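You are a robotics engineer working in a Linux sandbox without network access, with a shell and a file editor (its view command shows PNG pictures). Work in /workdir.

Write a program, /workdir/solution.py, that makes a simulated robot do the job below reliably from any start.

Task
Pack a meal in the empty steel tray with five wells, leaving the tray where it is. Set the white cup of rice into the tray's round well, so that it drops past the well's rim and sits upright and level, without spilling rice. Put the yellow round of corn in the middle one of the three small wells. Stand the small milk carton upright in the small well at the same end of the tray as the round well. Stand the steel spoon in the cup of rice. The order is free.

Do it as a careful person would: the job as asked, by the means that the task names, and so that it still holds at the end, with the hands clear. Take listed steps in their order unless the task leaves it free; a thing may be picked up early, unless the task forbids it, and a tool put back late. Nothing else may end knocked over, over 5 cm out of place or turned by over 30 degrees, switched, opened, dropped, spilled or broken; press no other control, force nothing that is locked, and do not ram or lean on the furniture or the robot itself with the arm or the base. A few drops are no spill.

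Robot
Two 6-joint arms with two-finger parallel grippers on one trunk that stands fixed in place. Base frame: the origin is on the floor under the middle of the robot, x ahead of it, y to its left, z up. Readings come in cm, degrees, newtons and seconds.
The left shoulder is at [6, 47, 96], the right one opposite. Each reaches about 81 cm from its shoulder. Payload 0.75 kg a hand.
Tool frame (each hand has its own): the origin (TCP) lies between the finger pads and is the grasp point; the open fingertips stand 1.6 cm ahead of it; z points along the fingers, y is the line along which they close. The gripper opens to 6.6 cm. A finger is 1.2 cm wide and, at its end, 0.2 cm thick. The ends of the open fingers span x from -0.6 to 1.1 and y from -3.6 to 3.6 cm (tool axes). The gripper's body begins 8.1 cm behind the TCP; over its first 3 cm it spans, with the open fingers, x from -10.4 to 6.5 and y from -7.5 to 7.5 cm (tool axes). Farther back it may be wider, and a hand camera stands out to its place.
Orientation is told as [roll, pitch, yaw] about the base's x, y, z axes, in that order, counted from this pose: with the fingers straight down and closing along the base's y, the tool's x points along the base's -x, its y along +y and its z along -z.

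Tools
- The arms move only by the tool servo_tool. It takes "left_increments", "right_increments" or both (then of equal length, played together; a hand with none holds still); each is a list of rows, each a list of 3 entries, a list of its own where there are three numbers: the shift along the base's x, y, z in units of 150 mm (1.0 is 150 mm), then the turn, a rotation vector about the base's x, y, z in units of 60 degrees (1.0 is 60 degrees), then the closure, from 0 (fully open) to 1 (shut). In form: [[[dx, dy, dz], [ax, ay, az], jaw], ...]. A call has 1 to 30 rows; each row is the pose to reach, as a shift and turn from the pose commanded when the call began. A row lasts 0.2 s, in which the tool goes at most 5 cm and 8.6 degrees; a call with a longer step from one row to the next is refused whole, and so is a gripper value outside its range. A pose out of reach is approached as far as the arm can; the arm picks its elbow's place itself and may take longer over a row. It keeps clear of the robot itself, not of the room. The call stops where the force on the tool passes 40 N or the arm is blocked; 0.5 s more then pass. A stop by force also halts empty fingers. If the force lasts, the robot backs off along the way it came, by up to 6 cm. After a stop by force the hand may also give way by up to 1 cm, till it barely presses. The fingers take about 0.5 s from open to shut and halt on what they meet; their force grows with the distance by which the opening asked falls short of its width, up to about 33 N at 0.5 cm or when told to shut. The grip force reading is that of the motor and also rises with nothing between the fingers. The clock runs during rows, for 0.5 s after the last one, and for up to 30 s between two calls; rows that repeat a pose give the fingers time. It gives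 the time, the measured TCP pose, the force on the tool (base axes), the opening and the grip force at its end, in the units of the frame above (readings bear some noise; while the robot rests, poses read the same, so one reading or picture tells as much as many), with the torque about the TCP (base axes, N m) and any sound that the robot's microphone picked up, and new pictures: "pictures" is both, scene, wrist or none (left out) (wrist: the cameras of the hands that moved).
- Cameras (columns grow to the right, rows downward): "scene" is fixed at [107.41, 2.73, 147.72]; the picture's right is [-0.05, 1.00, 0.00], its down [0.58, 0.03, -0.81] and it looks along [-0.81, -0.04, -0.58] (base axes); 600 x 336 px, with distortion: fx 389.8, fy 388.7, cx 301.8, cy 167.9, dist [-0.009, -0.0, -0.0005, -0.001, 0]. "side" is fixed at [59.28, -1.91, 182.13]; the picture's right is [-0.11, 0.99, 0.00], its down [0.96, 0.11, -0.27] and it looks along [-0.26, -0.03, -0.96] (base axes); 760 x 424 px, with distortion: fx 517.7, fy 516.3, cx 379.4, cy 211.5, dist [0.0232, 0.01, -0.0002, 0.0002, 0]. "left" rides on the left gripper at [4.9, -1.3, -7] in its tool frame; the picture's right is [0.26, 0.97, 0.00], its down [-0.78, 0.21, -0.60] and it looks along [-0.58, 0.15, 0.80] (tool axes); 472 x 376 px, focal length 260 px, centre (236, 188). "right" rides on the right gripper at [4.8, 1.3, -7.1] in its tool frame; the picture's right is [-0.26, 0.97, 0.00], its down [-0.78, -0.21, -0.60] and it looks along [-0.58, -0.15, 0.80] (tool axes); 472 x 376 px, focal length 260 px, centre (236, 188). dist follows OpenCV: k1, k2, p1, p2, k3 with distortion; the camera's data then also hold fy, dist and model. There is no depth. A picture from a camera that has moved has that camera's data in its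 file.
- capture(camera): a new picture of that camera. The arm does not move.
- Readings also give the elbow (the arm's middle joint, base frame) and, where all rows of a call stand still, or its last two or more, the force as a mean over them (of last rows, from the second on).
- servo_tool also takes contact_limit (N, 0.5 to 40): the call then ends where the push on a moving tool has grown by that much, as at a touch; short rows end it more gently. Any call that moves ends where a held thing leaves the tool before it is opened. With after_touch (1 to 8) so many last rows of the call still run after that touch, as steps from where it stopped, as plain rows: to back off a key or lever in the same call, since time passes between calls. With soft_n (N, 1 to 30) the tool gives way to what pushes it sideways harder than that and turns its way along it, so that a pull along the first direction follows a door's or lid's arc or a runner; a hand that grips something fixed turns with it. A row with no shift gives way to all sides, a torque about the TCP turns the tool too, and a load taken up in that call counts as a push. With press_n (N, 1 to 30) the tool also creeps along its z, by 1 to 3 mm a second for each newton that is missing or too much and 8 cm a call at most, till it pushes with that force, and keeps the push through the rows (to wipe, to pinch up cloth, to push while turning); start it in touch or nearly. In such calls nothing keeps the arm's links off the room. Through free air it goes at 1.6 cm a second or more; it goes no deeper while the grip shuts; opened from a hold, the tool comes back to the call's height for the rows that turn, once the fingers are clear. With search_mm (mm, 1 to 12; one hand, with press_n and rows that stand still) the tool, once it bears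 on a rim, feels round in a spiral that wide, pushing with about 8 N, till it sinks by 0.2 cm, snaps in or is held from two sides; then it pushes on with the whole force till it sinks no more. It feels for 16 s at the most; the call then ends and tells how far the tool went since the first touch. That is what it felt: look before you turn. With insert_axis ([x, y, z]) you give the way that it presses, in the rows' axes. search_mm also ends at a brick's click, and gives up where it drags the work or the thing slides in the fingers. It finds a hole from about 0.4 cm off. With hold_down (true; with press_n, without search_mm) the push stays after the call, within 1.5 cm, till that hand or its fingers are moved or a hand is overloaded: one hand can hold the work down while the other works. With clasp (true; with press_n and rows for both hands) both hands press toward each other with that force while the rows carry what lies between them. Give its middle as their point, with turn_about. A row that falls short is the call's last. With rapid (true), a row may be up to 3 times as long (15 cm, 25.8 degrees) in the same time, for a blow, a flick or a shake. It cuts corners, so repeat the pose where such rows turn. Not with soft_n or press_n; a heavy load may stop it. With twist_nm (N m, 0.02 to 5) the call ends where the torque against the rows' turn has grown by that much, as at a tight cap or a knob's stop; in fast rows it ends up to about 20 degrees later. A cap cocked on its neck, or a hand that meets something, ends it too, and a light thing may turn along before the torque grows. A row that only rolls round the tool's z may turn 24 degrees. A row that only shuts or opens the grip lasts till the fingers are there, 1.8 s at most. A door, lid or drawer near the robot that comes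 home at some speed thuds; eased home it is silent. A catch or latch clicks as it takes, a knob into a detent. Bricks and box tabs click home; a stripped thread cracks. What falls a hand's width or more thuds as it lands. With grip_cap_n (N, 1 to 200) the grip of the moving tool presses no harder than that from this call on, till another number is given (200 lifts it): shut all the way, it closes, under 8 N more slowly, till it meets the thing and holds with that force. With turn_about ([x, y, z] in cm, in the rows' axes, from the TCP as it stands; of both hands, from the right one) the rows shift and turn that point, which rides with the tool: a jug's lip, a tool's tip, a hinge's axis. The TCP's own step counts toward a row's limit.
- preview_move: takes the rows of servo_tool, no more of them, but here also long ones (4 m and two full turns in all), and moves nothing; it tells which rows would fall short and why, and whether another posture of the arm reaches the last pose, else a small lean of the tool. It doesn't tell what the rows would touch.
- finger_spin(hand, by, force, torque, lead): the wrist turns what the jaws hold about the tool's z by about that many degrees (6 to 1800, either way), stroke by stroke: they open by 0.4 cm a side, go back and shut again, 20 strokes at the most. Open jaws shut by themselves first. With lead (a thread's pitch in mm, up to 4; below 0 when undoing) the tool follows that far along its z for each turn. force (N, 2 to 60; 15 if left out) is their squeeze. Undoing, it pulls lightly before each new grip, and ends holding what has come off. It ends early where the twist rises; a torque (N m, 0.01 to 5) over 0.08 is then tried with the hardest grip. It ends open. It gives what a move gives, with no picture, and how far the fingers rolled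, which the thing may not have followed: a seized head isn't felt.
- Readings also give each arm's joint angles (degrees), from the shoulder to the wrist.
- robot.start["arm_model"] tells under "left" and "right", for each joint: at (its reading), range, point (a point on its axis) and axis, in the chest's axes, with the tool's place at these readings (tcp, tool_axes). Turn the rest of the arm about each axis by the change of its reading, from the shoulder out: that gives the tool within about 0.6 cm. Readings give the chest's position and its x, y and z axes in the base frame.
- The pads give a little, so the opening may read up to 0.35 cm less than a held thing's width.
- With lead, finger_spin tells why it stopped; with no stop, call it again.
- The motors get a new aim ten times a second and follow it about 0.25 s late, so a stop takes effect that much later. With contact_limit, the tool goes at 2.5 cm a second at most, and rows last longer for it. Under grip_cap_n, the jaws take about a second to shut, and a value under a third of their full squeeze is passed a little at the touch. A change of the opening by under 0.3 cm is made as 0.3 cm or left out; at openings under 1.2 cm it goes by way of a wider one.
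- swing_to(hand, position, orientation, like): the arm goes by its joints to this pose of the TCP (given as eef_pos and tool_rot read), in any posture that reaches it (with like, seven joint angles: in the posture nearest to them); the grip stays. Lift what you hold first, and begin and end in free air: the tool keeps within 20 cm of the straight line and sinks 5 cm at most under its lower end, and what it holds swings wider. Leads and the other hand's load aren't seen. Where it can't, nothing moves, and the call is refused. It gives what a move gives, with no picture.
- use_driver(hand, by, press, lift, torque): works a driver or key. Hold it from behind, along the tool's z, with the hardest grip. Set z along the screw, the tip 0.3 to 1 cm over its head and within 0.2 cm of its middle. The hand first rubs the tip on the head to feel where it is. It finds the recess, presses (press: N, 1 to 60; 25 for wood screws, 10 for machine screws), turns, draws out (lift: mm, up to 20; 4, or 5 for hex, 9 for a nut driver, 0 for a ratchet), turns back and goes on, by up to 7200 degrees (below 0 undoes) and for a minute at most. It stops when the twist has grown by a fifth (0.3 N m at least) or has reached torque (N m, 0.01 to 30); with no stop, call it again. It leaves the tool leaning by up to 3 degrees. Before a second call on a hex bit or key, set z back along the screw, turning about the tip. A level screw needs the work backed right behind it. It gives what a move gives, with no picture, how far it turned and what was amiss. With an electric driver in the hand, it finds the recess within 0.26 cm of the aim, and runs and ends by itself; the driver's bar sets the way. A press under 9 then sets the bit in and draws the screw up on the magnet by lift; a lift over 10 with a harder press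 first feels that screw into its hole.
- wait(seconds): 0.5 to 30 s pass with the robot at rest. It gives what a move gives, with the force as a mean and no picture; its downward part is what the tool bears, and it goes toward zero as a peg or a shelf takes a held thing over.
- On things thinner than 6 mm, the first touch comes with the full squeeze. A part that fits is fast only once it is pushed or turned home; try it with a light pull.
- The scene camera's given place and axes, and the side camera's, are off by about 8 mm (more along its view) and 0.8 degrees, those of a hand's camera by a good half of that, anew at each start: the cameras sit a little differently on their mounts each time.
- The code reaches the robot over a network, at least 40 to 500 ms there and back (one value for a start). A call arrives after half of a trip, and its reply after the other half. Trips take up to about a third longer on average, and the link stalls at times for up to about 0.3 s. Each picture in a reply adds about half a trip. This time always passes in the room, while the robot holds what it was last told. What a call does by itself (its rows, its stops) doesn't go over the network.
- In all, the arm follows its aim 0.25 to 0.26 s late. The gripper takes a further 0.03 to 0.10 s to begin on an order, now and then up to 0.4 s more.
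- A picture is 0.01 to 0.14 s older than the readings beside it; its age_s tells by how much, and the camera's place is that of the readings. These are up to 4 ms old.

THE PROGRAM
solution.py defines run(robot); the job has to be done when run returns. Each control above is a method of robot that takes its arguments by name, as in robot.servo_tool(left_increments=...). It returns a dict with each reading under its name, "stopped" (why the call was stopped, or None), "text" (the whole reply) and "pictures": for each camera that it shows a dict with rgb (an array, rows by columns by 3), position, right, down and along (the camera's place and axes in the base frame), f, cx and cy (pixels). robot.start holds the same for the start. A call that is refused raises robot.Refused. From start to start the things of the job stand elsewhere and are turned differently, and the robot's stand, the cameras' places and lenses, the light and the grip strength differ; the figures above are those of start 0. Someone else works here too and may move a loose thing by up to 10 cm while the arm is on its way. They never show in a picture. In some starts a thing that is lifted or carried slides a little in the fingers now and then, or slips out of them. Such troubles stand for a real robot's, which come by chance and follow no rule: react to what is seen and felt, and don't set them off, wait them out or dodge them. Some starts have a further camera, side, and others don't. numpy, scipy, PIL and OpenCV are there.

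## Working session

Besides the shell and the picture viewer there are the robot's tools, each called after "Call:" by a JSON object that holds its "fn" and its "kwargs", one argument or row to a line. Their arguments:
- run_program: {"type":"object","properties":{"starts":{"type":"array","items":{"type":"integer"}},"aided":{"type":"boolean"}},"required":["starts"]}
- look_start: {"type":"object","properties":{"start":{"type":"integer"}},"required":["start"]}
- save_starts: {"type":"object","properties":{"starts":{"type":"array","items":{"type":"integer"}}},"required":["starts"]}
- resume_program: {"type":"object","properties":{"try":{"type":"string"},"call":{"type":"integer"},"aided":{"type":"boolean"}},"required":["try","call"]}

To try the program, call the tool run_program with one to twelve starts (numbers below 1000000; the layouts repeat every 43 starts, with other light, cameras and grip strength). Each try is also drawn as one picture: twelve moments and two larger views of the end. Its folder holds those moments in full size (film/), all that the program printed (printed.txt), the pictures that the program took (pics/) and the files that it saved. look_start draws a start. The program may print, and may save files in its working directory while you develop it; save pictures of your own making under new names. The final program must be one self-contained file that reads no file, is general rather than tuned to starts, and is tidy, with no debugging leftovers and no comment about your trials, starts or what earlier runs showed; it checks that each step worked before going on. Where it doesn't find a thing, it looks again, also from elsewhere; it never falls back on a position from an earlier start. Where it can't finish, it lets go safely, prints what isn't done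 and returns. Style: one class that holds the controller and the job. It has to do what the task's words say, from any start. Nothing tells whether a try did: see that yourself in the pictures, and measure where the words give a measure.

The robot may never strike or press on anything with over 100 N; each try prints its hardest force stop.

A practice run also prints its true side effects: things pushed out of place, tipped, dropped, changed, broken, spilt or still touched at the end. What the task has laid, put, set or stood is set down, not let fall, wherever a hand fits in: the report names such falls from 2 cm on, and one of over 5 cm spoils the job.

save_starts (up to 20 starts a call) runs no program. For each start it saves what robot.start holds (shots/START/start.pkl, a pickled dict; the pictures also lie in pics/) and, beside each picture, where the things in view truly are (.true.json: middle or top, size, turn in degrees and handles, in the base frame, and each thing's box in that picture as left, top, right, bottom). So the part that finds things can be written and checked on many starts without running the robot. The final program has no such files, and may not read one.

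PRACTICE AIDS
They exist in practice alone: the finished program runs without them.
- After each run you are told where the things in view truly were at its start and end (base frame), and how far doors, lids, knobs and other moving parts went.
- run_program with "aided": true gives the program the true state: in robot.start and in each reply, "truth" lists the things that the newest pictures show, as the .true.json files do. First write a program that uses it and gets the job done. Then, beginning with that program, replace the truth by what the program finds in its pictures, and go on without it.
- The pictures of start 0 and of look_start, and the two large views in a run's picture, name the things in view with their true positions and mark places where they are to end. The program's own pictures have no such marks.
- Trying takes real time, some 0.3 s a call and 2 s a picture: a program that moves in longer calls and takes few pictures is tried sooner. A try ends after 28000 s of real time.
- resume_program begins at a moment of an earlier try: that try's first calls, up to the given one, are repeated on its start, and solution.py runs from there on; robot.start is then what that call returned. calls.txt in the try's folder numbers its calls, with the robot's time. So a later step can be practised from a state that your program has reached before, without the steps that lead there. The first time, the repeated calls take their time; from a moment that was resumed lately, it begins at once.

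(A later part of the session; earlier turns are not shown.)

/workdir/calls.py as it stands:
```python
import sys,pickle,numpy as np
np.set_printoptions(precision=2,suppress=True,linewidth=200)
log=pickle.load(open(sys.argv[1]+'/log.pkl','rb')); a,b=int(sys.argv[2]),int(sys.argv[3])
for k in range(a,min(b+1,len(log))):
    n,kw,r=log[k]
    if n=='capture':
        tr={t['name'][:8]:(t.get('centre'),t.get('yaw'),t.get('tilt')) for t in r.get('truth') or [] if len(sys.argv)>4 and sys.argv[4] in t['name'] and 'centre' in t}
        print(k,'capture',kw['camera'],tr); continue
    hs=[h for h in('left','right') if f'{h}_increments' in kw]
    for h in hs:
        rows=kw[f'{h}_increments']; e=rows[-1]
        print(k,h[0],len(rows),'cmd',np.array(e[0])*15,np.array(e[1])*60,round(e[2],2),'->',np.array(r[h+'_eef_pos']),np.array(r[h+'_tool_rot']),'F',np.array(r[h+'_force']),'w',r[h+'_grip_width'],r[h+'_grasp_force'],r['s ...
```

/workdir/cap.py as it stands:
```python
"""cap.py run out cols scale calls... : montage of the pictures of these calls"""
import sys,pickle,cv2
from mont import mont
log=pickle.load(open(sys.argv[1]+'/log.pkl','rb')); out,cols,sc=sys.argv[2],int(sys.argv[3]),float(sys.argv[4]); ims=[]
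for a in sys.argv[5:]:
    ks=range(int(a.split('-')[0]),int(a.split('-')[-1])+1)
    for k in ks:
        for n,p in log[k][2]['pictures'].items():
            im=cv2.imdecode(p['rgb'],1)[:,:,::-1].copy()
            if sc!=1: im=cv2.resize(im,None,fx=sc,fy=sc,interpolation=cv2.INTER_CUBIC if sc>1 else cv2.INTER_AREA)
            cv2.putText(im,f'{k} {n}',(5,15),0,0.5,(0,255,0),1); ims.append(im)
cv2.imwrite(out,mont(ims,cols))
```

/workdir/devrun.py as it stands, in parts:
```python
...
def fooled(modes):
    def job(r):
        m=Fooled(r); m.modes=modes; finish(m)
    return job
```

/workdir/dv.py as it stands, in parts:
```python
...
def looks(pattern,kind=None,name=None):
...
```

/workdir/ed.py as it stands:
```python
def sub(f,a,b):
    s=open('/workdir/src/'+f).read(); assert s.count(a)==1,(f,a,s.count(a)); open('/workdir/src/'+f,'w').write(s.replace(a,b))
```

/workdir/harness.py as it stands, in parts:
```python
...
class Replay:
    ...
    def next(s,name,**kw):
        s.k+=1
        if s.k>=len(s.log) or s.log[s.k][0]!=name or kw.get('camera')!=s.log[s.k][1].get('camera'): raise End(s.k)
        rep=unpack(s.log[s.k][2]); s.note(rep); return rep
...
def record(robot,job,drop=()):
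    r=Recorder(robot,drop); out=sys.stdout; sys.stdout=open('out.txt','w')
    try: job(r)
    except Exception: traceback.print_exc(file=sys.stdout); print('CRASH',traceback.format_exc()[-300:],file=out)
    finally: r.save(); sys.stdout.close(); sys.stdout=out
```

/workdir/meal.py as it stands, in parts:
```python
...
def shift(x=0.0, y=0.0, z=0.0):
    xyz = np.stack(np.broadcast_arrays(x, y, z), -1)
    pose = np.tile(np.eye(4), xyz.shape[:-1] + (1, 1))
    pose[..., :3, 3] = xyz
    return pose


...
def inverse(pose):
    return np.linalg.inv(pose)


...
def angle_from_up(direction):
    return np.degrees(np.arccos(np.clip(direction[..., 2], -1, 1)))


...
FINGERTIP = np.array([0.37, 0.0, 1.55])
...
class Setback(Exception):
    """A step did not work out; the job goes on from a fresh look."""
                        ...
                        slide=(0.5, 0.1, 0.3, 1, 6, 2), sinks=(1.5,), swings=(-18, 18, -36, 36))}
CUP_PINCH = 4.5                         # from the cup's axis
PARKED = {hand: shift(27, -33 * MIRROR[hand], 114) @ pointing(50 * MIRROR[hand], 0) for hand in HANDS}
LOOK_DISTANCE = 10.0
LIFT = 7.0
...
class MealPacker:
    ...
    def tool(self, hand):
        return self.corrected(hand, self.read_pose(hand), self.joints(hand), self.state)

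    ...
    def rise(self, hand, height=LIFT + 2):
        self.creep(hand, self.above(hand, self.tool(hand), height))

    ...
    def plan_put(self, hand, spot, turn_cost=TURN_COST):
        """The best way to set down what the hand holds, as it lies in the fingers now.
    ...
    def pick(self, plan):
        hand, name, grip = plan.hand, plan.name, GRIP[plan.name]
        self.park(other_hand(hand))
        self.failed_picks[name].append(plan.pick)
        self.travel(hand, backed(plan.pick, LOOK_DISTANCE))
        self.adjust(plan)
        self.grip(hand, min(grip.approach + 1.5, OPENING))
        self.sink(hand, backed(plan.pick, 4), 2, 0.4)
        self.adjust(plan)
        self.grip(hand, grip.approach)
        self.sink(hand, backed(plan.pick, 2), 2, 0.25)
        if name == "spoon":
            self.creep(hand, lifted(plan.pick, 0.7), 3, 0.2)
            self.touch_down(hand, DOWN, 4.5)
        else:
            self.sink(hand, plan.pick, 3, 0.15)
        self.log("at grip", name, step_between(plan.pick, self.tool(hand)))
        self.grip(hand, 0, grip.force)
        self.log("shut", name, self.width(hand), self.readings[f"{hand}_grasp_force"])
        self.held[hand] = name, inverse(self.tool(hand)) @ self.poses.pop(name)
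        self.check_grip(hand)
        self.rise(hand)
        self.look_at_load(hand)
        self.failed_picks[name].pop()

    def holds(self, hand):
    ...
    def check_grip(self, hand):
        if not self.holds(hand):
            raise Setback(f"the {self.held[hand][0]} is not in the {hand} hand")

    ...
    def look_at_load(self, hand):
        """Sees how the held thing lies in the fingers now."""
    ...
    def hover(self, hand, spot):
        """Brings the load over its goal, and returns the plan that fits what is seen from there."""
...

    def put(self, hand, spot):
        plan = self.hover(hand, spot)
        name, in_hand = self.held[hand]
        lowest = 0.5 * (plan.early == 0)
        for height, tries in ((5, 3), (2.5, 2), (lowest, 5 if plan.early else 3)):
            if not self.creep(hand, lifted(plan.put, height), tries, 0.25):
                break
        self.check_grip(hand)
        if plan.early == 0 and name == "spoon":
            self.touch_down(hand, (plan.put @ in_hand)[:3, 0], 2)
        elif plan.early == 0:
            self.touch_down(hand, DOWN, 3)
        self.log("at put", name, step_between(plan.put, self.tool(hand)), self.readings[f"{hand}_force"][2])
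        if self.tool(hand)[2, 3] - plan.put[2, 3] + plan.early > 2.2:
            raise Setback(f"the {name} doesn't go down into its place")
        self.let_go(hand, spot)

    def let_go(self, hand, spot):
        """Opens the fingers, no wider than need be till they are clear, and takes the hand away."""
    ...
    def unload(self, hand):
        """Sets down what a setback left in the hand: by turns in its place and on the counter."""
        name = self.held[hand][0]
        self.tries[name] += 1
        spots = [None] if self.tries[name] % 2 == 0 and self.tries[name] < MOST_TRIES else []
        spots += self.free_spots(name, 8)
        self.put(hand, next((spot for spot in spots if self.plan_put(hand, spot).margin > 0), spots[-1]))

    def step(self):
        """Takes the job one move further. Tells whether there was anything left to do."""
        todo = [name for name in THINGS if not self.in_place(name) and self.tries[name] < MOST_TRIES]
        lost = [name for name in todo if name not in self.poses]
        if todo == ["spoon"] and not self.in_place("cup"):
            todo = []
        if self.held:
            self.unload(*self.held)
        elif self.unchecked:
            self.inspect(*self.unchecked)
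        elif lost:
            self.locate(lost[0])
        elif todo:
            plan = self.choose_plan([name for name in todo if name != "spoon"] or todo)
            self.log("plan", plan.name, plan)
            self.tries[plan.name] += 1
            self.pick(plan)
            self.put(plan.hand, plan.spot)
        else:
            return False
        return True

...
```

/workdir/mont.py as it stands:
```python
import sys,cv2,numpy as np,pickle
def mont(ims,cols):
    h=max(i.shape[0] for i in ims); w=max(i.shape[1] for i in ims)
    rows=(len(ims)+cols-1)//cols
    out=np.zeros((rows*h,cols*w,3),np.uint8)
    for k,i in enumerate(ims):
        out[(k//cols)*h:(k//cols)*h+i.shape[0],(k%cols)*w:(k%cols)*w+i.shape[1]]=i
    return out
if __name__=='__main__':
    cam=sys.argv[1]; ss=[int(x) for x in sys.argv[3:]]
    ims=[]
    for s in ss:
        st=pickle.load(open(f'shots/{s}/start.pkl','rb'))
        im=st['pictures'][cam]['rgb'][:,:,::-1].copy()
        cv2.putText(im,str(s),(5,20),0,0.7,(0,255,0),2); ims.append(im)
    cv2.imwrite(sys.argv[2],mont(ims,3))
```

```bash
cd /workdir; cat > t43.py <<'E'
from dv import *
import collections
R=collections.defaultdict(list)
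for f in sorted(glob.glob('/tmp/looks/*.pkl')+glob.glob('/workdir/runs/*/looks.pkl')):
    for L in pickle.load(open(f,'rb')):
        if L['kind']=='load' and L['name']!='spoon':
            tip=lambda p:(inverse(p)@L['tool']@shift(*FINGERTIP))[2,3]
            R[L['name']].append((round(tip(L['pose']),2),round(tip(L['prior']),2),round(float(angle_from_up(L['pose'][:3,2]))),f.split('start')[1][:3],L['k']))
for n in R: print(n,len(R[n]),np.percentile([r[0] for r in R[n]],(0,10,50,90)),*sorted(R[n])[-7:],sep='\n  ')
E
python t43.py
```

```text
Traceback (most recent call last):
  File "/workdir/t43.py", line 8, in <module>
    R[L['name']].append((round(tip(L['pose']),2),round(tip(L['prior']),2),round(float(angle_from_up(L['pose'][:3,2]))),f.split('start')[1][:3],L['k']))
                               ~~~^^^^^^^^^^^
  File "/workdir/t43.py", line 7, in <lambda>
    tip=lambda p:(inverse(p)@L['tool']@shift(*FINGERTIP))[2,3]
                             ~^^^^^^^^
KeyError: 'tool'
```

```bash
cd /workdir; sed -i "s/L\['tool'\]/L['tools'][list(L['held'])[0]]/; s/round(tip(L\['prior'\]),2)/round(tip(L.get('prior',L['pose'])),2)/" t43.py; python t43.py | sed 's/np.float64//g'
```

```text
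cup
  69
  [4.84 5.06 5.37 5.7 ]
  ((5.72), (5.72), 4, '6.p', 103)
  ((5.74), (5.45), 7, '20.', 179)
  ((5.75), (5.0), 5, '21.', 74)
  ((5.93), (5.35), 3, '10.', 127)
  ((6.1), (5.42), 3, '30/', 190)
  ((6.1), (5.93), 11, '10.', 131)
  ((6.71), (5.44), 8, '28/', 67)
carton
  57
  [6.68 6.88 7.26 7.53]
  ((7.53), (7.36), 1, '28/', 94)
  ((7.54), (7.47), 3, '32/', 134)
  ((7.54), (7.49), 6, '10.', 163)
  ((7.59), (7.19), 3, '22.', 147)
  ((7.69), (7.11), 4, '18.', 194)
  ((7.81), (7.31), 1, '30/', 100)
  ((7.94), (7.48), 1, '20.', 219)
corn
  79
  [1.44 1.63 2.17 2.51]
  ((2.53), (2.53), 1, '13.', 42)
  ((2.56), (2.49), 3, '29/', 41)
  ((2.56), (2.51), 2, '18.', 82)
  ((2.56), (2.56), 7, '10.', 43)
  ((2.57), (2.54), 3, '18.', 123)
  ((2.64), (2.56), 3, '18.', 95)
  ((2.86), (2.57), 1, '18.', 127)
```

```bash
cd /workdir; python - <<'E'
from ed import sub
sub('4_control.py','''CUP_PINCH = 4.5                         # from the cup's axis
''','''CUP_PINCH = 4.5                         # from the cup's axis
HIGHEST_HOLD = {"corn": 3.1, "cup": 6.35, "carton": 8.7}        # of the fingertips over a thing's base
''')
sub('7_act.py','''        self.held[hand] = name, inverse(self.tool(hand)) @ self.poses.pop(name)
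        self.check_grip(hand)
        self.rise(hand)
        self.look_at_load(hand)
        self.failed_picks[name].pop()
''','''        rest = self.poses.pop(name)
        self.held[hand] = name, inverse(self.tool(hand)) @ rest
        self.check_grip(hand)
        self.rise(hand)
        self.look_at_load(hand)
        self.failed_picks[name].pop()
        self.put_back_if_slid(hand, rest)

    def put_back_if_slid(self, hand, rest):
        """A thing that hangs by its very top is set straight down, to be taken anew."""
        name, in_hand = self.held[hand]
        pose = self.tool(hand) @ in_hand
        hold = (inverse(in_hand) @ shift(*FINGERTIP))[2, 3]
        if hold > HIGHEST_HOLD.get(name, np.inf) and angle_from_up(pose[:3, 2]) < 12 and self.tries[name] < 5:
            back = shift(*(rest - pose)[:3, 3]) @ self.tool(hand)
            self.lower(Record(hand=hand, spot=rest, put=back, early=0))
            raise Setback(f"the {name} has slid to the fingertips")
''')
sub('7_act.py','''    def put(self, hand, spot):
        plan = self.hover(hand, spot)
        name, in_hand = self.held[hand]
''','''    def lower(self, plan):
        """Sets the load down from over its goal, and lets go."""
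        hand, (name, in_hand) = plan.hand, self.held[plan.hand]
''')
sub('7_act.py','''        self.let_go(hand, spot)

    def let_go''','''        self.let_go(hand, plan.spot)

    def let_go''')
sub('7_act.py','''        self.put(hand, next((spot for spot in spots if self.plan_put(hand, spot).margin > 0), spots[-1]))
''','''        spot = next((spot for spot in spots if self.plan_put(hand, spot).margin > 0), spots[-1])
        self.lower(self.hover(hand, spot))
''')
sub('7_act.py','''            self.put(plan.hand, plan.spot)
''','''            self.lower(self.hover(plan.hand, plan.spot))
''')
E
sh build.sh; cp meal.py /tmp/meal_019.py; cat > solution.py <<'E'
import sys; sys.path.insert(0,'/workdir')
import harness, devrun
def run(robot): harness.record(robot,devrun.fooled(('move',)))
E
python -c "import devrun"
```

```text
(no output)
```

Call:
{"fn": "run_program", "kwargs": {
  "starts": [44,45,47,48,50],
  "aided": true
}}

```text
start 44: the program ran to its end; ended at 727 s after 303 calls; force stops 0; side effects: portion milk tipped; portion milk on the floor; portion milk was dropped, not set down; small plain milk carton was let fall 88 cm into its place; picture: runs/019_start44/film.png
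truly, at the start (base frame, cm): rice measuring cup middle [44.8, -18.4, 88.5], turned 87.0 degrees; left meal tray round well top [41.1, 0.4, 85.3], turned -90.0 degrees; corn round middle [47.4, 26.4, 86.8], turned 110.0 degrees; left meal tray middle small well top [49.7, 10.4, 85.3], turned -90.0 degrees; small plain milk carton middle [37.9, 23.0, 89.7], turned -126.0 degrees; left meal tray corner well top [40.4, 10.4, 85.3], turned -90.0 degrees; tasting spoon middle [31.7, -0.4, 85.2], turned 90.0 degrees; steel meal tray middle [49.7, 5.0, 87.3], turned -90.0 degrees; counter cloth middle [39.4, 36.9, 85.1], its own corners [[49.5, 30.9, 85.1], [49.4, 31.1, 85.3], [29.4, 31.4, 85.2], [29.4, 31.1, 85.1]], 52% lying open
truly, at the end (base frame, cm): rice measuring cup middle [41.3, 0.3, 88.9], turned 84.0 degrees; left meal tray round well top [41.3, 0.4, 85.3], turned -90.0 degrees; corn round middle [49.7, 10.4, 87.1], turned 104.0 degrees; left meal tray middle small well top [49.9, 10.4, 85.3], turned -90.0 degrees; small plain milk carton middle [22.8, 32.7, 1.6], turned -62.0 degrees; left meal tray corner well top [40.6, 10.4, 85.3], turned -90.0 degrees; tasting spoon middle [45.1, 1.6, 92.1], turned -161.0 degrees; counter cloth middle [39.4, 36.9, 85.1], its own corners [[49.5, 30.9, 85.1], [49.4, 31.1, 85.3], [29.4, 31.4, 85.2], [29.4, 31.1, 85.1]], 52% lying open; cup sealer switch middle [48.7, -54.5, 89.0], turned to 0.0 degrees (shut 0.0, open 90.0); label printer start button middle [58.3, 45.0, 93.2], slid to -0.0 (shut 0.0, open 0.5); cup sealer lever middle [65.2, -40.0, 110.3], turned to -0.0 degrees (shut 0.0, open 63.0)
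truly, parts that move: cup sealer lever turns from 0 (shut) to 63 (open) degrees: -0 at the start, -0 to -0 on the way, -0 at the end; cup sealer switch turns from 0 (shut) to 90 (open) degrees: 0 at the start, 0 to 0 on the way, 0 at the end; label printer start button slides from 0 (shut) to 5 (open) mm: -0 at the start, -0 to -0 on the way, -0 at the end; packing counter third column first drawer slides from 0 (shut) to 432 (open) mm: 0 at the start, 0 to 0 on the way, 0 at the end; packing counter third column second drawer slides from 0 (shut) to 432 (open) mm: 0 at the start, 0 to 0 on the way, 0 at the end; sealing film roll turns from 0 (shut) to 360 (open) degrees: 0 at the start, 0 to 0 on the way, 0 at the end

start 45: the program ran to its end; ended at 388 s after 203 calls; force stops 0; side effects: none; picture: runs/019_start45/film.png
truly, at the start (base frame, cm): rice measuring cup middle [44.1, -33.7, 88.5], turned -169.0 degrees; left meal tray round well top [61.1, -10.6, 85.3], turned 3.0 degrees; corn round middle [47.8, 19.4, 86.8], turned 162.0 degrees; left meal tray middle small well top [50.7, -2.5, 85.3], turned 3.0 degrees; small plain milk carton middle [40.0, 6.8, 89.7], turned 158.0 degrees; left meal tray corner well top [51.2, -11.8, 85.3], turned 3.0 degrees; tasting spoon middle [37.9, -12.3, 85.2], turned -94.0 degrees; steel meal tray middle [56.1, -2.2, 87.3], turned 3.0 degrees; counter cloth middle [39.4, 31.8, 85.1], its own corners [[49.5, 25.9, 85.1], [49.4, 26.1, 85.3], [29.4, 26.4, 85.2], [29.5, 26.1, 85.1]], 52% lying open; cup sealer lever middle [65.2, -45.0, 110.3], turned to -0.0 degrees (shut 0.0, open 63.0)
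truly, at the end (base frame, cm): rice measuring cup middle [61.3, -10.8, 88.9], turned -120.0 degrees; left meal tray round well top [61.0, -10.5, 85.3], turned 3.0 degrees; corn round middle [50.7, -2.4, 87.1], turned 146.0 degrees; left meal tray middle small well top [50.6, -2.5, 85.3], turned 3.0 degrees; small plain milk carton middle [51.2, -11.6, 90.1], turned -177.0 degrees; left meal tray corner well top [51.1, -11.8, 85.3], turned 3.0 degrees; tasting spoon middle [63.7, -6.9, 92.9], turned -126.0 degrees; counter cloth middle [39.4, 31.8, 85.1], its own corners [[49.5, 25.9, 85.1], [49.4, 26.1, 85.3], [29.4, 26.4, 85.2], [29.5, 26.1, 85.1]], 52% lying open; label printer start button middle [58.3, 40.0, 93.2], slid to -0.0 (shut 0.0, open 0.5); cup sealer lever middle [65.2, -45.0, 110.3], turned to -0.0 degrees (shut 0.0, open 63.0); cup sealer switch middle [48.7, -59.5, 89.0], turned to 0.0 degrees (shut 0.0, open 90.0)
truly, parts that move: cup sealer lever turns from 0 (shut) to 63 (open) degrees: -0 at the start, -0 to -0 on the way, -0 at the end; cup sealer switch turns from 0 (shut) to 90 (open) degrees: 0 at the start, 0 to 0 on the way, 0 at the end; label printer start button slides from 0 (shut) to 5 (open) mm: -0 at the start, -0 to -0 on the way, -0 at the end; packing counter third column first drawer slides from 0 (shut) to 432 (open) mm: 0 at the start, 0 to 0 on the way, 0 at the end; sealing film roll turns from 0 (shut) to 360 (open) degrees: 0 at the start, 0 to 0 on the way, 0 at the end

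start 47: the program ran to its end; ended at 459 s after 200 calls; force stops 0; side effects: none; picture: runs/019_start47/film.png
truly, at the start (base frame, cm): rice measuring cup middle [43.1, -26.2, 88.5], turned -173.0 degrees; left meal tray round well top [46.4, -11.1, 85.3], turned -90.0 degrees; corn round middle [50.9, 11.5, 86.8], turned 68.0 degrees; left meal tray middle small well top [55.0, -1.1, 85.3], turned -90.0 degrees; small plain milk carton middle [32.0, -0.3, 89.7], turned 147.0 degrees; left meal tray corner well top [45.7, -1.1, 85.3], turned -90.0 degrees; tasting spoon middle [37.0, -11.9, 85.2], turned 90.0 degrees; steel meal tray middle [55.0, -6.5, 87.3], turned -90.0 degrees; cup sealer lever middle [65.2, -45.0, 110.3], turned to -0.0 degrees (shut 0.0, open 63.0); counter cloth middle [39.4, 31.8, 85.1], its own corners [[49.5, 25.9, 85.1], [49.4, 26.1, 85.3], [29.4, 26.4, 85.2], [29.5, 26.1, 85.1]], 52% lying open; cup sealer switch middle [48.7, -59.5, 89.0], turned to 0.0 degrees (shut 0.0, open 90.0)
truly, at the end (base frame, cm): rice measuring cup middle [47.0, -10.6, 88.9], turned -165.0 degrees; left meal tray round well top [46.7, -10.7, 85.3], turned -90.0 degrees; corn round middle [55.3, -0.9, 87.1], turned 69.0 degrees; left meal tray middle small well top [55.4, -0.7, 85.3], turned -90.0 degrees; small plain milk carton middle [46.3, -0.9, 90.1], turned 180.0 degrees; left meal tray corner well top [46.1, -0.6, 85.3], turned -90.0 degrees; tasting spoon middle [51.5, -12.1, 93.3], turned 160.0 degrees; counter cloth middle [39.4, 31.8, 85.1], its own corners [[49.5, 25.9, 85.1], [49.4, 26.1, 85.3], [29.4, 26.4, 85.2], [29.5, 26.1, 85.1]], 52% lying open; label printer start button middle [58.3, 40.0, 93.2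], slid to -0.0 (shut 0.0, open 0.5); cup sealer lever middle [65.2, -45.0, 110.3], turned to -0.0 degrees (shut 0.0, open 63.0); cup sealer switch middle [48.7, -59.5, 89.0], turned to 0.0 degrees (shut 0.0, open 90.0)
truly, parts that move: cup sealer lever turns from 0 (shut) to 63 (open) degrees: -0 at the start, -0 to -0 on the way, -0 at the end; cup sealer switch turns from 0 (shut) to 90 (open) degrees: 0 at the start, 0 to 0 on the way, 0 at the end; label printer start button slides from 0 (shut) to 5 (open) mm: -0 at the start, -0 to -0 on the way, -0 at the end; packing counter third column first drawer slides from 0 (shut) to 432 (open) mm: 0 at the start, 0 to 0 on the way, 0 at the end; sealing film roll turns from 0 (shut) to 360 (open) degrees: 0 at the start, 0 to 0 on the way, 0 at the end

start 48: the program ran to its end; ended at 522 s after 266 calls; force stops 0; side effects: none; picture: runs/019_start48/film.png
truly, at the start (base frame, cm): rice measuring cup middle [49.9, -42.5, 88.5], turned 178.0 degrees; left meal tray round well top [51.4, -16.3, 85.3], turned -90.0 degrees; corn round middle [50.2, 11.4, 86.8], turned 69.0 degrees; left meal tray middle small well top [60.0, -6.3, 85.3], turned -90.0 degrees; small plain milk carton middle [43.3, 8.6, 89.7], turned -12.0 degrees; left meal tray corner well top [50.7, -6.3, 85.3], turned -90.0 degrees; tasting spoon middle [38.3, -10.9, 85.2], turned -57.0 degrees; cup sealer lever middle [70.2, -45.0, 110.3], turned to -0.0 degrees (shut 0.0, open 63.0); steel meal tray middle [60.0, -11.7, 87.3], turned -90.0 degrees; cup sealer switch middle [53.7, -59.5, 89.0], turned to 0.0 degrees (shut 0.0, open 90.0); counter cloth middle [44.4, 31.9, 85.1], its own corners [[54.5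, 25.9, 85.1], [54.4, 26.1, 85.3], [34.4, 26.4, 85.2], [34.4, 26.1, 85.1]], 52% lying open
truly, at the end (base frame, cm): rice measuring cup middle [51.6, -16.2, 88.9], turned 162.0 degrees; left meal tray round well top [51.4, -16.3, 85.3], turned -90.0 degrees; corn round middle [60.4, -6.3, 87.1], turned 161.0 degrees; left meal tray middle small well top [60.0, -6.3, 85.3], turned -90.0 degrees; small plain milk carton middle [51.1, -5.8, 90.1], turned -5.0 degrees; left meal tray corner well top [50.7, -6.3, 85.3], turned -90.0 degrees; tasting spoon middle [50.6, -11.8, 92.9], turned -76.0 degrees; counter cloth middle [44.4, 31.9, 85.1], its own corners [[54.5, 25.9, 85.1], [54.4, 26.1, 85.3], [34.4, 26.4, 85.2], [34.4, 26.1, 85.1]], 52% lying open; label printer start button middle [63.3, 40.0, 93.2], slid to -0.0 (shut 0.0, open 0.5); cup sealer switch middle [53.7, -59.5, 89.0], turned to 0.0 degrees (shut 0.0, open 90.0)
truly, parts that move: cup sealer lever turns from 0 (shut) to 63 (open) degrees: -0 at the start, -0 to -0 on the way, -0 at the end; cup sealer switch turns from 0 (shut) to 90 (open) degrees: 0 at the start, 0 to 0 on the way, 0 at the end; label printer start button slides from 0 (shut) to 5 (open) mm: -0 at the start, -0 to -0 on the way, -0 at the end; packing counter third column first drawer slides from 0 (shut) to 432 (open) mm: 0 at the start, 0 to 0 on the way, 0 at the end; sealing film roll turns from 0 (shut) to 360 (open) degrees: 0 at the start, 0 to 0 on the way, 0 at the end

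start 50: the program ran to its end; ended at 420 s after 212 calls; force stops 0; side effects: none; picture: runs/019_start50/film.png
truly, at the start (base frame, cm): rice measuring cup middle [35.6, -29.3, 88.5], turned 108.0 degrees; left meal tray round well top [50.3, -2.3, 85.3], turned -94.0 degrees; corn round middle [44.1, 26.0, 86.8], turned -18.0 degrees; left meal tray middle small well top [59.6, 7.0, 85.3], turned -94.0 degrees; small plain milk carton middle [37.1, 7.7, 89.7], turned 112.0 degrees; left meal tray corner well top [50.3, 7.7, 85.3], turned -94.0 degrees; tasting spoon middle [35.0, -14.5, 85.2], turned 72.0 degrees; counter cloth middle [39.4, 36.8, 85.1], its own corners [[49.5, 30.9, 85.1], [49.4, 31.1, 85.3], [29.4, 31.4, 85.2], [29.5, 31.1, 85.1]], 52% lying open; cup sealer lever middle [65.2, -40.0, 110.3], turned to -0.0 degrees (shut 0.0, open 63.0); steel meal tray middle [59.2, 1.6, 87.3], turned -94.0 degrees
truly, at the end (base frame, cm): rice measuring cup middle [50.8, -2.2, 88.9], turned 109.0 degrees; left meal tray round well top [50.5, -2.1, 85.3], turned -95.0 degrees; corn round middle [59.7, 7.1, 87.1], turned -68.0 degrees; left meal tray middle small well top [59.9, 7.2, 85.3], turned -95.0 degrees; small plain milk carton middle [50.9, 7.9, 90.1], turned 90.0 degrees; left meal tray corner well top [50.6, 7.9, 85.3], turned -95.0 degrees; tasting spoon middle [46.8, -1.3, 93.3], turned -6.0 degrees; counter cloth middle [39.4, 36.8, 85.1], its own corners [[49.5, 30.9, 85.1], [49.4, 31.1, 85.3], [29.4, 31.4, 85.2], [29.5, 31.1, 85.1]], 52% lying open; cup sealer lever middle [65.2, -40.0, 110.3], turned to -0.0 degrees (shut 0.0, open 63.0); cup sealer switch middle [48.7, -54.5, 89.0], turned to 0.0 degrees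 (shut 0.0, open 90.0); label printer start button middle [58.3, 45.0, 93.2], slid to -0.0 (shut 0.0, open 0.5)
truly, parts that move: cup sealer lever turns from 0 (shut) to 63 (open) degrees: -0 at the start, -0 to -0 on the way, -0 at the end; label printer start button slides from 0 (shut) to 5 (open) mm: -0 at the start, -0 to -0 on the way, -0 at the end; cup sealer switch turns from 0 (shut) to 90 (open) degrees: 0 at the start, 0 to 0 on the way, 0 at the end; packing counter third column first drawer slides from 0 (shut) to 432 (open) mm: 0 at the start, 0 to 0 on the way, 0 at the end; sealing film roll turns from 0 (shut) to 360 (open) degrees: 0 at the start, 0 to 0 on the way, 0 at the end; packing counter third column second drawer slides from 0 (shut) to 432 (open) mm: 0 at the start, 0 to 0 on the way, 0 at the end
```

```bash
cd /workdir; grep -v rival runs/019_start44/out.txt | cut -c1-170 | sed -n 5,75p
```

```text
FOOL corn [-3.   -4.89  0.   -0.   -0.   12.81]
[27 t63] plan corn left m1.00 pick[45.18 22.14 88.73] t15 put[50.15 11.24 89.64] t15 e0.6 
[29 t82] doubt corn [43.06 21.98 86.83] y13 t0 TRUE d[-4.34 -4.42  0.03] y110 t0 0.00
Setback: the corn is no longer where it was.
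[38 t98] believe corn [47.75 26.88 86.81] y-0 t0 TRUE d[0.35 0.48 0.01] y110 t0 0.66
[38 t98] plan corn left m1.00 pick[47.24 26.88 88.75] t15 put[49.68 10.72 89.64] t15 e0.6 
[41 t109] believe corn [47.75 26.83 86.97] y-0 t0 TRUE d[0.35 0.43 0.17] y110 t0 0.57
[45 t114] believe corn [47.76 26.89 87.01] y-0 t0 TRUE d[0.36 0.49 0.21] y110 t0 0.59
[48 t120] at grip corn [ 0.   -0.08 -0.07 -0.08 -0.03 -0.24]
[49 t122] shut corn 4.64 5.50
[53 t125] load corn [47.63 27.34 93.88] y0 t2 TRUE d[0.43 0.44 0.18] y108 t1 0.58 [ 0.2  -0.1  -0.06  0.03  1.52  0.03] 4.64
[57 t130] load corn [50.07 11.08 94.71] y-4 t3 TRUE d[0.57 0.48 0.31] y104 t2 0.56 [-0.02  0.   -0.04 -0.34 -1.41 -0.13] 4.64
[57 t130] put plan corn left m0.90 pick[49.49 10.95 96.26] t12 put[49.63 10.62 89.24] t13 e0.6 
[65 t144] at put corn [-0.08  0.11 -0.26  0.32  0.24 -0.06] -1.30
[72 t152] believe corn [50.   10.75 87.22] y-5 t0 TRUE d[0.5  0.35 0.12] y103 t0 0.62
FOOL cup [-6.96  6.1   0.   -0.    0.   -8.75]
[72 t152] plan cup right m1.00 pick[ 42.88 -12.19  91.14] t25 put[46.11  0.05 91.44] t25 e0 
[75 t167] doubt cup [ 38.47 -11.84  88.35] y-9 t0 TRUE d[-6.33  6.56 -0.15] y87 t0 0.00
Setback: the cup is no longer where it was.
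[84 t186] believe cup [ 45.3  -18.23  88.58] y-0 t0 TRUE d[0.5  0.17 0.08] y87 t0 0.62
[84 t186] plan cup right m1.00 pick[ 42.35 -21.64  91.42] t0 put[38.72 -2.75 91.65] t0 e0 
[86 t192] believe cup [ 45.23 -18.3   88.88] y-0 t0 TRUE d[0.43 0.1  0.38] y87 t0 0.64
[90 t198] believe cup [ 45.22 -18.27  88.91] y-0 t0 TRUE d[0.42 0.13 0.41] y87 t0 0.61
[96 t207] at grip cup [-0.12 -0.04 -0.23 -0.05  0.34 -0.08]
[97 t210] shut cup 1.62 24.90
[101 t212] load cup [ 44.79 -18.63  94.72] y-0 t11 TRUE d[ 0.39 -0.03  0.02] y89 t10 0.57 [-0.06 -0.93  0.93  8.45 -1.7  -0.52] 1.48
[105 t218] load cup [41.33  1.   95.55] y3 t6 TRUE d[ 0.03  0.6  -0.25] y89 t1 0.53 [ 1.07  0.21  0.42 -0.27  6.7  -1.47] 1.48
[105 t218] put plan cup right m1.00 pick[38.57 -3.2  98.87] t8 put[38.53 -3.16 92.23] t9 e0 
[110 t230] at put cup [ 0.06  0.22 -0.27  0.28 -0.12  0.06] 11.70
[117 t240] believe corn [50.08 10.62 87.05] y-5 t0 TRUE d[ 0.38  0.32 -0.05] y104 t0 0.59
[117 t240] believe cup [41.91  0.54 89.1 ] y0 t0 TRUE d[0.31 0.24 0.2 ] y84 t0 0.55
FOOL carton [ 3.55  4.49  0.    0.    0.   -0.03]
[117 t240] plan carton left m1.00 pick[41.96 28.12 92.92] t0 put[40.98 10.89 93.25] t0 e0 
[120 t252] doubt carton [40.63 27.35 89.73] y55 t0 TRUE d[2.73 4.35 0.03] y-126 t0 0.00
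Setback: the carton is no longer where it was.
[129 t269] believe carton [38.28 23.37 89.74] y55 t0 TRUE d[0.38 0.37 0.04] y-126 t0 0.54
[129 t269] plan carton left m1.00 pick[38.09 23.1  92.94] t0 put[41.01 10.26 93.25] t0 e0 
[131 t277] believe carton [38.11 23.35 89.59] y54 t0 TRUE d[ 0.21  0.35 -0.11] y-126 t0 0.55
[134 t282] believe carton [38.06 23.4  89.6 ] y54 t0 TRUE d[ 0.16  0.4  -0.1 ] y-126 t0 0.57
[137 t288] at grip carton [-0.05 -0.13 -0.01  0.14  0.27 -0.05]
[138 t292] shut carton 3.10 6.00
[142 t294] load carton [37.95 23.57 97.03] y54 t4 TRUE d[ 0.35  0.37 -0.07] y-126 t2 0.37 [ 0.39 -0.12 -0.13 -0.11  3.23  0.35] 3.10
[143 t300] stop left stopped in row 6 (left hand): the held thing left the tool; the commanded pose is now the  [ 39.6  16.9  73.2   3.3  94.6 -74.8]
Setback: the left arm stopped in row 6 (left hand): the held thing left the tool.
[153 t317] doubt carton [49.68 11.63 89.73] y75 t0 TRUE d[ 26.88 -21.07  88.13] y-62 t90 0.12
[155 t324] doubt carton [27.97 19.99 87.23] y-152 t90 TRUE d[  5.17 -12.71  85.63] y-62 t90 0.13
[157 t333] doubt carton [27.99 25.24 87.22] y-12 t90 TRUE d[ 5.19 -7.46 85.62] y-62 t90 0.13
[184 t403] doubt carton [ 86.56 -30.67  89.75] y145 t0 TRUE d[ 63.76 -63.37  88.15] y-62 t90 0.20
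[190 t419] doubt carton [49.14 11.6  89.75] y80 t0 TRUE d[ 26.34 -21.1   88.15] y-62 t90 0.12
[192 t426] doubt carton [49.13 11.6  89.75] y80 t0 TRUE d[ 26.33 -21.1   88.15] y-62 t90 0.12
[194 t435] doubt carton [49.41 11.46 89.71] y81 t0 TRUE d[ 26.61 -21.24  88.11] y-62 t90 0.13
[220 t504] doubt carton [ 86.13 -30.14  89.75] y144 t0 TRUE d[ 63.33 -62.84  88.15] y-62 t90 0.18
[226 t520] doubt carton [49.2  11.62 89.75] y82 t0 TRUE d[ 26.4  -21.08  88.15] y-62 t90 0.12
[228 t527] doubt carton [49.29 11.64 89.73] y85 t0 TRUE d[ 26.49 -21.06  88.13] y-62 t90 0.12
[230 t536] doubt carton [49.44 11.48 89.72] y83 t0 TRUE d[ 26.64 -21.22  88.12] y-62 t90 0.13
[257 t607] doubt carton [27.92 24.39 87.04] y101 t90 TRUE d[ 5.12 -8.31 85.44] y-62 t90 0.20
FOOL spoon [ 0.83 -6.91  0.    0.    0.   14.67]
[257 t607] plan spoon right m1.00 pick[ 33.85 -10.86  86.5 ] t15 put[46.41  0.54 97.07] t55 e0.0 
[259 t622] doubt spoon [33.24 -6.77 85.31] y104 t0 TRUE d[ 1.54 -6.37  0.11] y90 t3 0.17
Setback: the spoon is no longer where it was.
[268 t644] believe spoon [32.26 -0.28 85.32] y91 t0 TRUE d[0.56 0.12 0.12] y90 t3 0.57
[268 t644] plan spoon right m1.00 pick[32.32 -4.38 86.32] t30 put[35.89  1.6  96.85] t80 e0.0 
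[270 t654] believe spoon [32.25 -0.3  85.3 ] y91 t0 TRUE d[0.55 0.1  0.1 ] y90 t3 0.46
[274 t662] believe spoon [32.18 -0.35 85.29] y91 t0 TRUE d[0.48 0.05 0.09] y90 t3 0.54
[278 t675] at grip spoon [ 0.17  0.32  0.3   0.91 -0.19  0.27]
[279 t677] shut spoon 0.94 23.60
[283 t680] load spoon [32.02 -0.62 91.48] y90 t2 TRUE d[0.42 0.08 0.08] y90 t3 0.62 [ 0.    0.12  0.05 -0.29  1.98  0.65] 0.94
[288 t693] load spoon [ 45.72   1.75 102.02] y-159 t75 TRUE d[0.52 0.25 0.22] y-160 t73 0.51 [-0.42  0.1  -0.08 -0.13 -4.75 -0.88] 0.90
[288 t693] put plan spoon right m1.00 pick[ 45.31   1.59 105.58] t41 put[45.86  1.97 96.73] t36 e0.0 
[295 t706] at put spoon [-0.21 -0.12 -1.29 -0.15 -0.02  0.15] 8.10
[302 t718] believe corn [50.22 10.75 87.06] y-5 t0 TRUE d[ 0.52  0.35 -0.04] y104 t0 0.60
```

```bash
cd /workdir; python calls.py runs/019_start44 134 147 milk; python cap.py runs/019_start44 v/a.png 3 1 134 140-142 148-151; python - <<'E'
import pickle
log=pickle.load(open('runs/019_start44/log.pkl','rb'))
print(log[143][2]['text'][-400:]); print([ (k,[x for x in log[k][2]['text'].split('\n') if 'sound' in x or 'thud' in x]) for k in range(139,150)])
import numpy as np
for r in log[143][1]['left_increments']: print(np.round(np.array(r[0])*15,1),np.round(np.array(r[1])*60,1))
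E
```

```text
134 capture left {'small pl': ([37.9, 23.0, 89.7], -126.0, 0)}
135 l 3 cmd [0. 0. 0.] [0. 0. 0.] 0.0 -> [37.7  23.05 96.81] [  -1.3   -1.  -127.8] F [0.3 0.3 5.7] w 6.59 0.1  
136 l 5 cmd [-0.14 -0.15 -2.1 ] [0.13 0.01 0.53] 0.0 -> [37.54 22.78 94.72] [  -0.9   -0.8 -127.8] F [ 2.6 -1.   6.9] w 6.59 0.0  
137 l 5 cmd [ 0.02  0.14 -2.02] [0.24 0.43 0.59] 0.0 -> [37.51 22.8  92.69] [  -1.7   -0.9 -127.2] F [ 1.6 -2.3  6.6] w 6.59 0.1  
138 l 3 cmd [0. 0. 0.] [0. 0. 0.] 1.0 -> [37.43 22.98 92.32] [  -2.    -1.  -126.9] F [ 1.7 -1.   6.5] w 3.1 6.0  
139 l 10 cmd [0. 0. 9.] [0. 0. 0.] 1.0 -> [37.39 22.95 99.64] [  -4.5   -1.1 -127. ] F [  0.2   0.4 -10.5] w 3.1 5.7  
140 capture scene {'small pl': ([37.6, 23.2, 97.0], -126.0, 2)}
141 capture side {'small pl': ([37.6, 23.2, 97.1], -126.0, 2)}
142 capture left {'small pl': ([37.6, 23.2, 97.1], -126.0, 2)}
143 l 16 cmd [  3.01 -12.6   -1.36] [-2.12  2.7  36.53] 1.0 -> [ 38.23  18.83 103.05] [  -5.4   -2.  -114.4] F [-4.4  3.4 -3.3] w 0.0 4.6 stopped in row 6 (left hand): the held thing left the tool; the commanded pose is now the measured one 
144 l 3 cmd [0. 0. 0.] [0. 0. 0.] 0.76 -> [ 38.23  18.83 103.05] [  -5.4   -2.  -114.4] F [-1.   0.6  0.6] w 1.58 0.1  
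145 l 2 cmd [0. 0. 1.] [0. 0. 0.] 0.76 -> [ 38.14  18.91 103.82] [  -5.8   -1.8 -114.4] F [-11.1   8.9  -8.5] w 1.58 0.1  
146 l 3 cmd [0. 0. 0.] [0. 0. 0.] 0.0 -> [ 38.14  18.9  103.85] [  -5.7   -1.8 -114.4] F [-1.1  2.3 -1.5] w 6.59 0.1  
147 l 13 cmd [-11.57  14.     9.96] [ 3.51 -3.96 62.54] 0.0 -> [ 26.95  32.56 114.24] [ -0.6   1.9 -52.3] F [10.7 -8.6 11.4] w 6.59 0.0  
ght_grasp_force: 0.0
right_joint angles: [32.3, -18.2, 0.0, 92.6, 2.1, 108.0, -16.6]
right_elbow: [2.88, -48.99, 126.41]
left joints allow a turn about the tool's z of: [100.0, -250.0]
chest position: [-0.01, -0.01, 96.0]
chest axes: [[1.0, 0.0, 0.0], [0.0, 1.0, 0.0], [0.0, 0.0, 1.0]]
heard: thud
stopped in row 6 (left hand): the held thing left the tool; the commanded pose is now the measured one
[(139, []), (140, []), (141, []), (142, []), (143, ['heard: thud']), (144, []), (145, []), (146, []), (147, []), (148, []), (149, [])]
[-0.   0.   0.6] [ 0.3  0.6 -0. ]
[-0.1  0.1  1.8] [ 0.9  1.8 -0.1]
[-0.  -0.5  2. ] [1.7 3.6 1.9]
[ 0.2 -1.8  1.9] [1.3 3.6 5.6]
[ 0.5 -3.1  1.9] [0.9 3.5 9.3]
[ 0.8 -4.4  1.9] [ 0.5  3.4 12.9]
[ 1.1 -5.7  1.9] [ 0.1  3.3 16.6]
[ 1.5 -7.   1.9] [-0.3  3.2 20.3]
[ 1.8 -8.3  1.9] [-0.7  3.1 24. ]
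[ 2.1 -9.6  1.9] [-1.1  3.  27.7]
[  2.5 -10.8   1.8] [-1.5  2.9 31.3]
[  2.9 -12.1   1.8] [-2.   2.7 35. ]
[  3.  -12.6   0.5] [-2.1  2.7 36.5]
[  3.  -12.6  -0.7] [-2.1  2.7 36.5]
[  3.  -12.6  -1.4] [-2.1  2.7 36.5]
[  3.  -12.6  -1.4] [-2.1  2.7 36.5]
```

View /workdir/v/a.png

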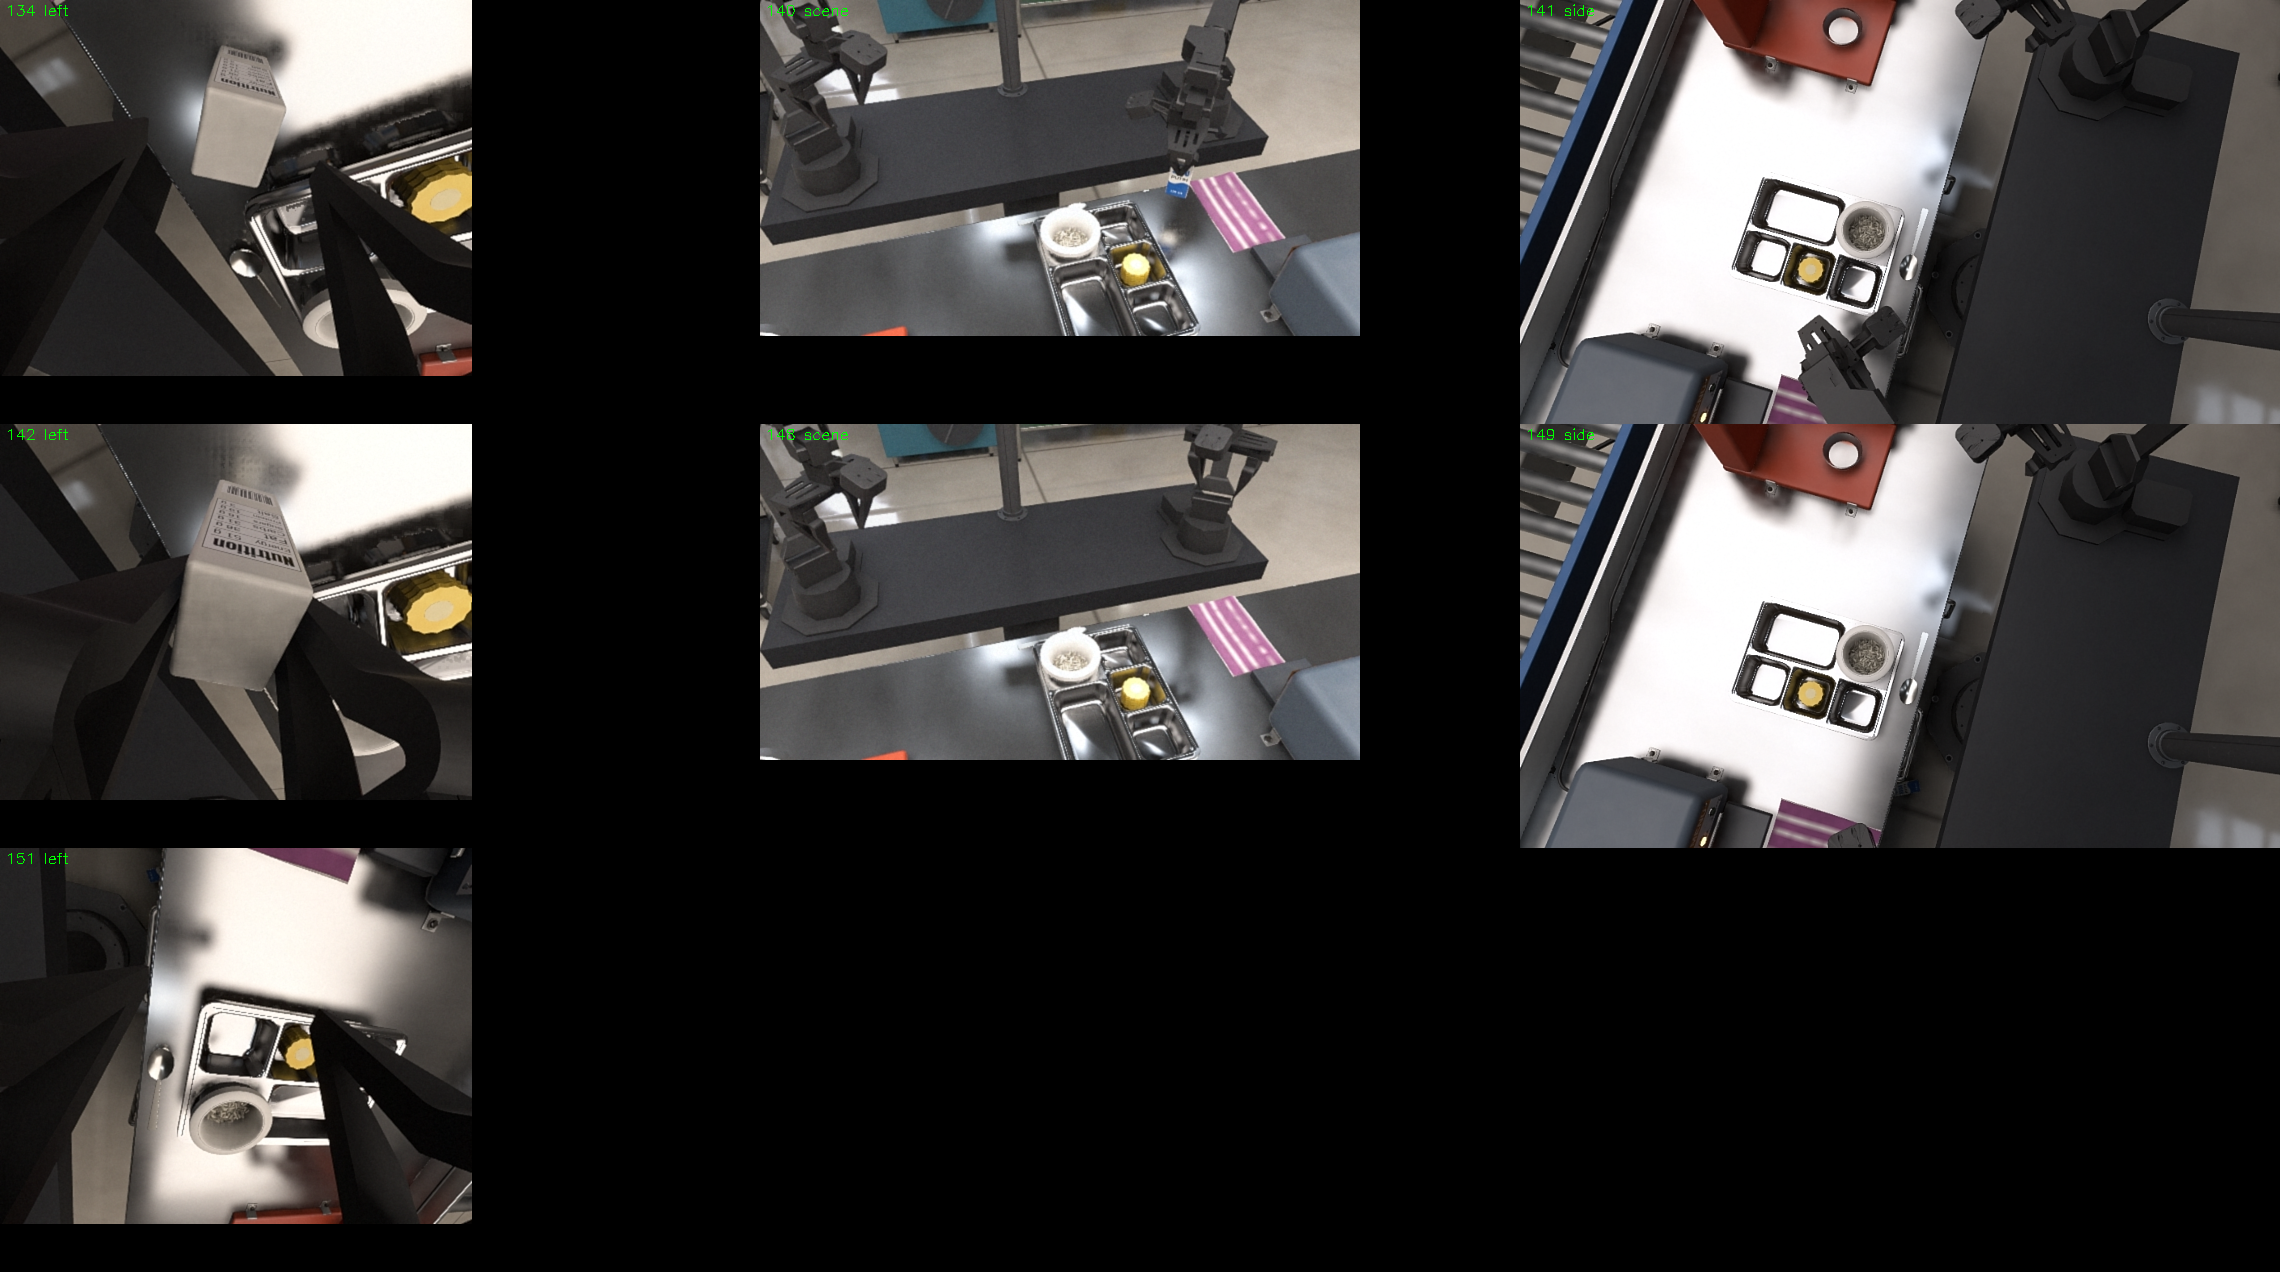

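```bash
cd /workdir; python calls.py runs/014_start1 0 400 | grep -B8 -A1 'left the tool' | cut -c1-200; sed -n 136,146p runs/019_start44/calls.txt | cut -c1-120; cat > solution.py <<'E'
import pickle, time, numpy as np
FORCE=12
def run(robot):
    log=pickle.load(open('/workdir/runs/019_start44/log.pkl','rb'))
    def show(k,r):
        t=[(x.get('centre'),x.get('tilt')) for x in r.get('truth') or [] if 'milk' in x['name']]
        print(k,r['t'],r.get('left_eef_pos'),r.get('left_grip_width'),r.get('left_grasp_force'),r.get('stopped'),t)
    for k in range(138,144):
        n,kw,_=log[k]; kw=dict(kw)
        if 'grip_cap_n' in kw: kw['grip_cap_n']=FORCE
        if k==143: time.sleep(3.5)
        show(k,getattr(robot,n)(**kw))
    show(0,robot.capture(camera='scene'))
E
```

```text
87 l 8 cmd [-1.96 -3.22 -4.92] [-0.13 -0.77 -0.14] 0.0 -> [40.07 25.51 97.33] [   0.7  -41.4 -129.5] F [3.  0.9 6.3] w 6.6 0.1  
88 capture left {}
89 l 3 cmd [0. 0. 0.] [0. 0. 0.] 0.0 -> [40.02 25.51 97.28] [   0.7  -41.5 -129.5] F [2.8 0.  6.2] w 6.6 0.1  
90 l 5 cmd [-1.02 -1.3  -1.75] [-0.15  0.05  1.58] 0.0 -> [38.89 24.18 95.03] [   0.   -41.8 -127.4] F [ 9.2 -1.8  4.1] w 6.6 0.0  
91 l 2 cmd [0.13 0.01 0.5 ] [-0.2  -0.5   0.02] 0.0 -> [38.88 24.13 95.05] [   0.1  -42.  -127.4] F [-2.  -0.4 -1.9] w 6.6 0.1  
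92 l 5 cmd [-0.63 -0.98 -1.05] [ 0.   -0.56 -0.04] 0.0 -> [38.44 23.16 94.43] [   1.   -41.7 -128. ] F [ 9.4 -1.   2.9] w 6.6 0.0  
93 l 2 cmd [-0.19 -0.01 -0.43] [ 0.2   0.17 -0.01] 0.0 -> [38.32 23.13 94.04] [   0.9  -41.6 -127.9] F [ 9.7 -2.2  3.4] w 6.6 0.0  
94 l 3 cmd [0. 0. 0.] [0. 0. 0.] 1.0 -> [38.18 23.08 93.9 ] [   0.7  -41.5 -127.7] F [-0.8  1.1 -0.2] w 3.04 6.1  
95 l 10 cmd [0. 0. 9.] [0. 0. 0.] 1.0 -> [ 38.31  23.04 101.77] [  -1.3  -42.  -126.5] F [0.6 0.4 0.2] w 1.32 0.1 stopped in row 10 (left hand): the held thing left the tool; the commanded pose is now
96 l 3 cmd [0. 0. 0.] [0. 0. 0.] 0.56 -> [ 38.32  23.05 101.75] [  -1.4  -41.9 -126.5] F [0.  0.7 0.2] w 2.92 0.0  
136 286.1 s servo_tool
137 287.8 s servo_tool
138 291.8 s servo_tool
139 294.5 s servo_tool
140 294.7 s capture
141 295.1 s capture
142 295.6 s capture
143 300.0 s servo_tool
144 301.9 s servo_tool
145 303.0 s servo_tool
146 305.6 s servo_tool
```

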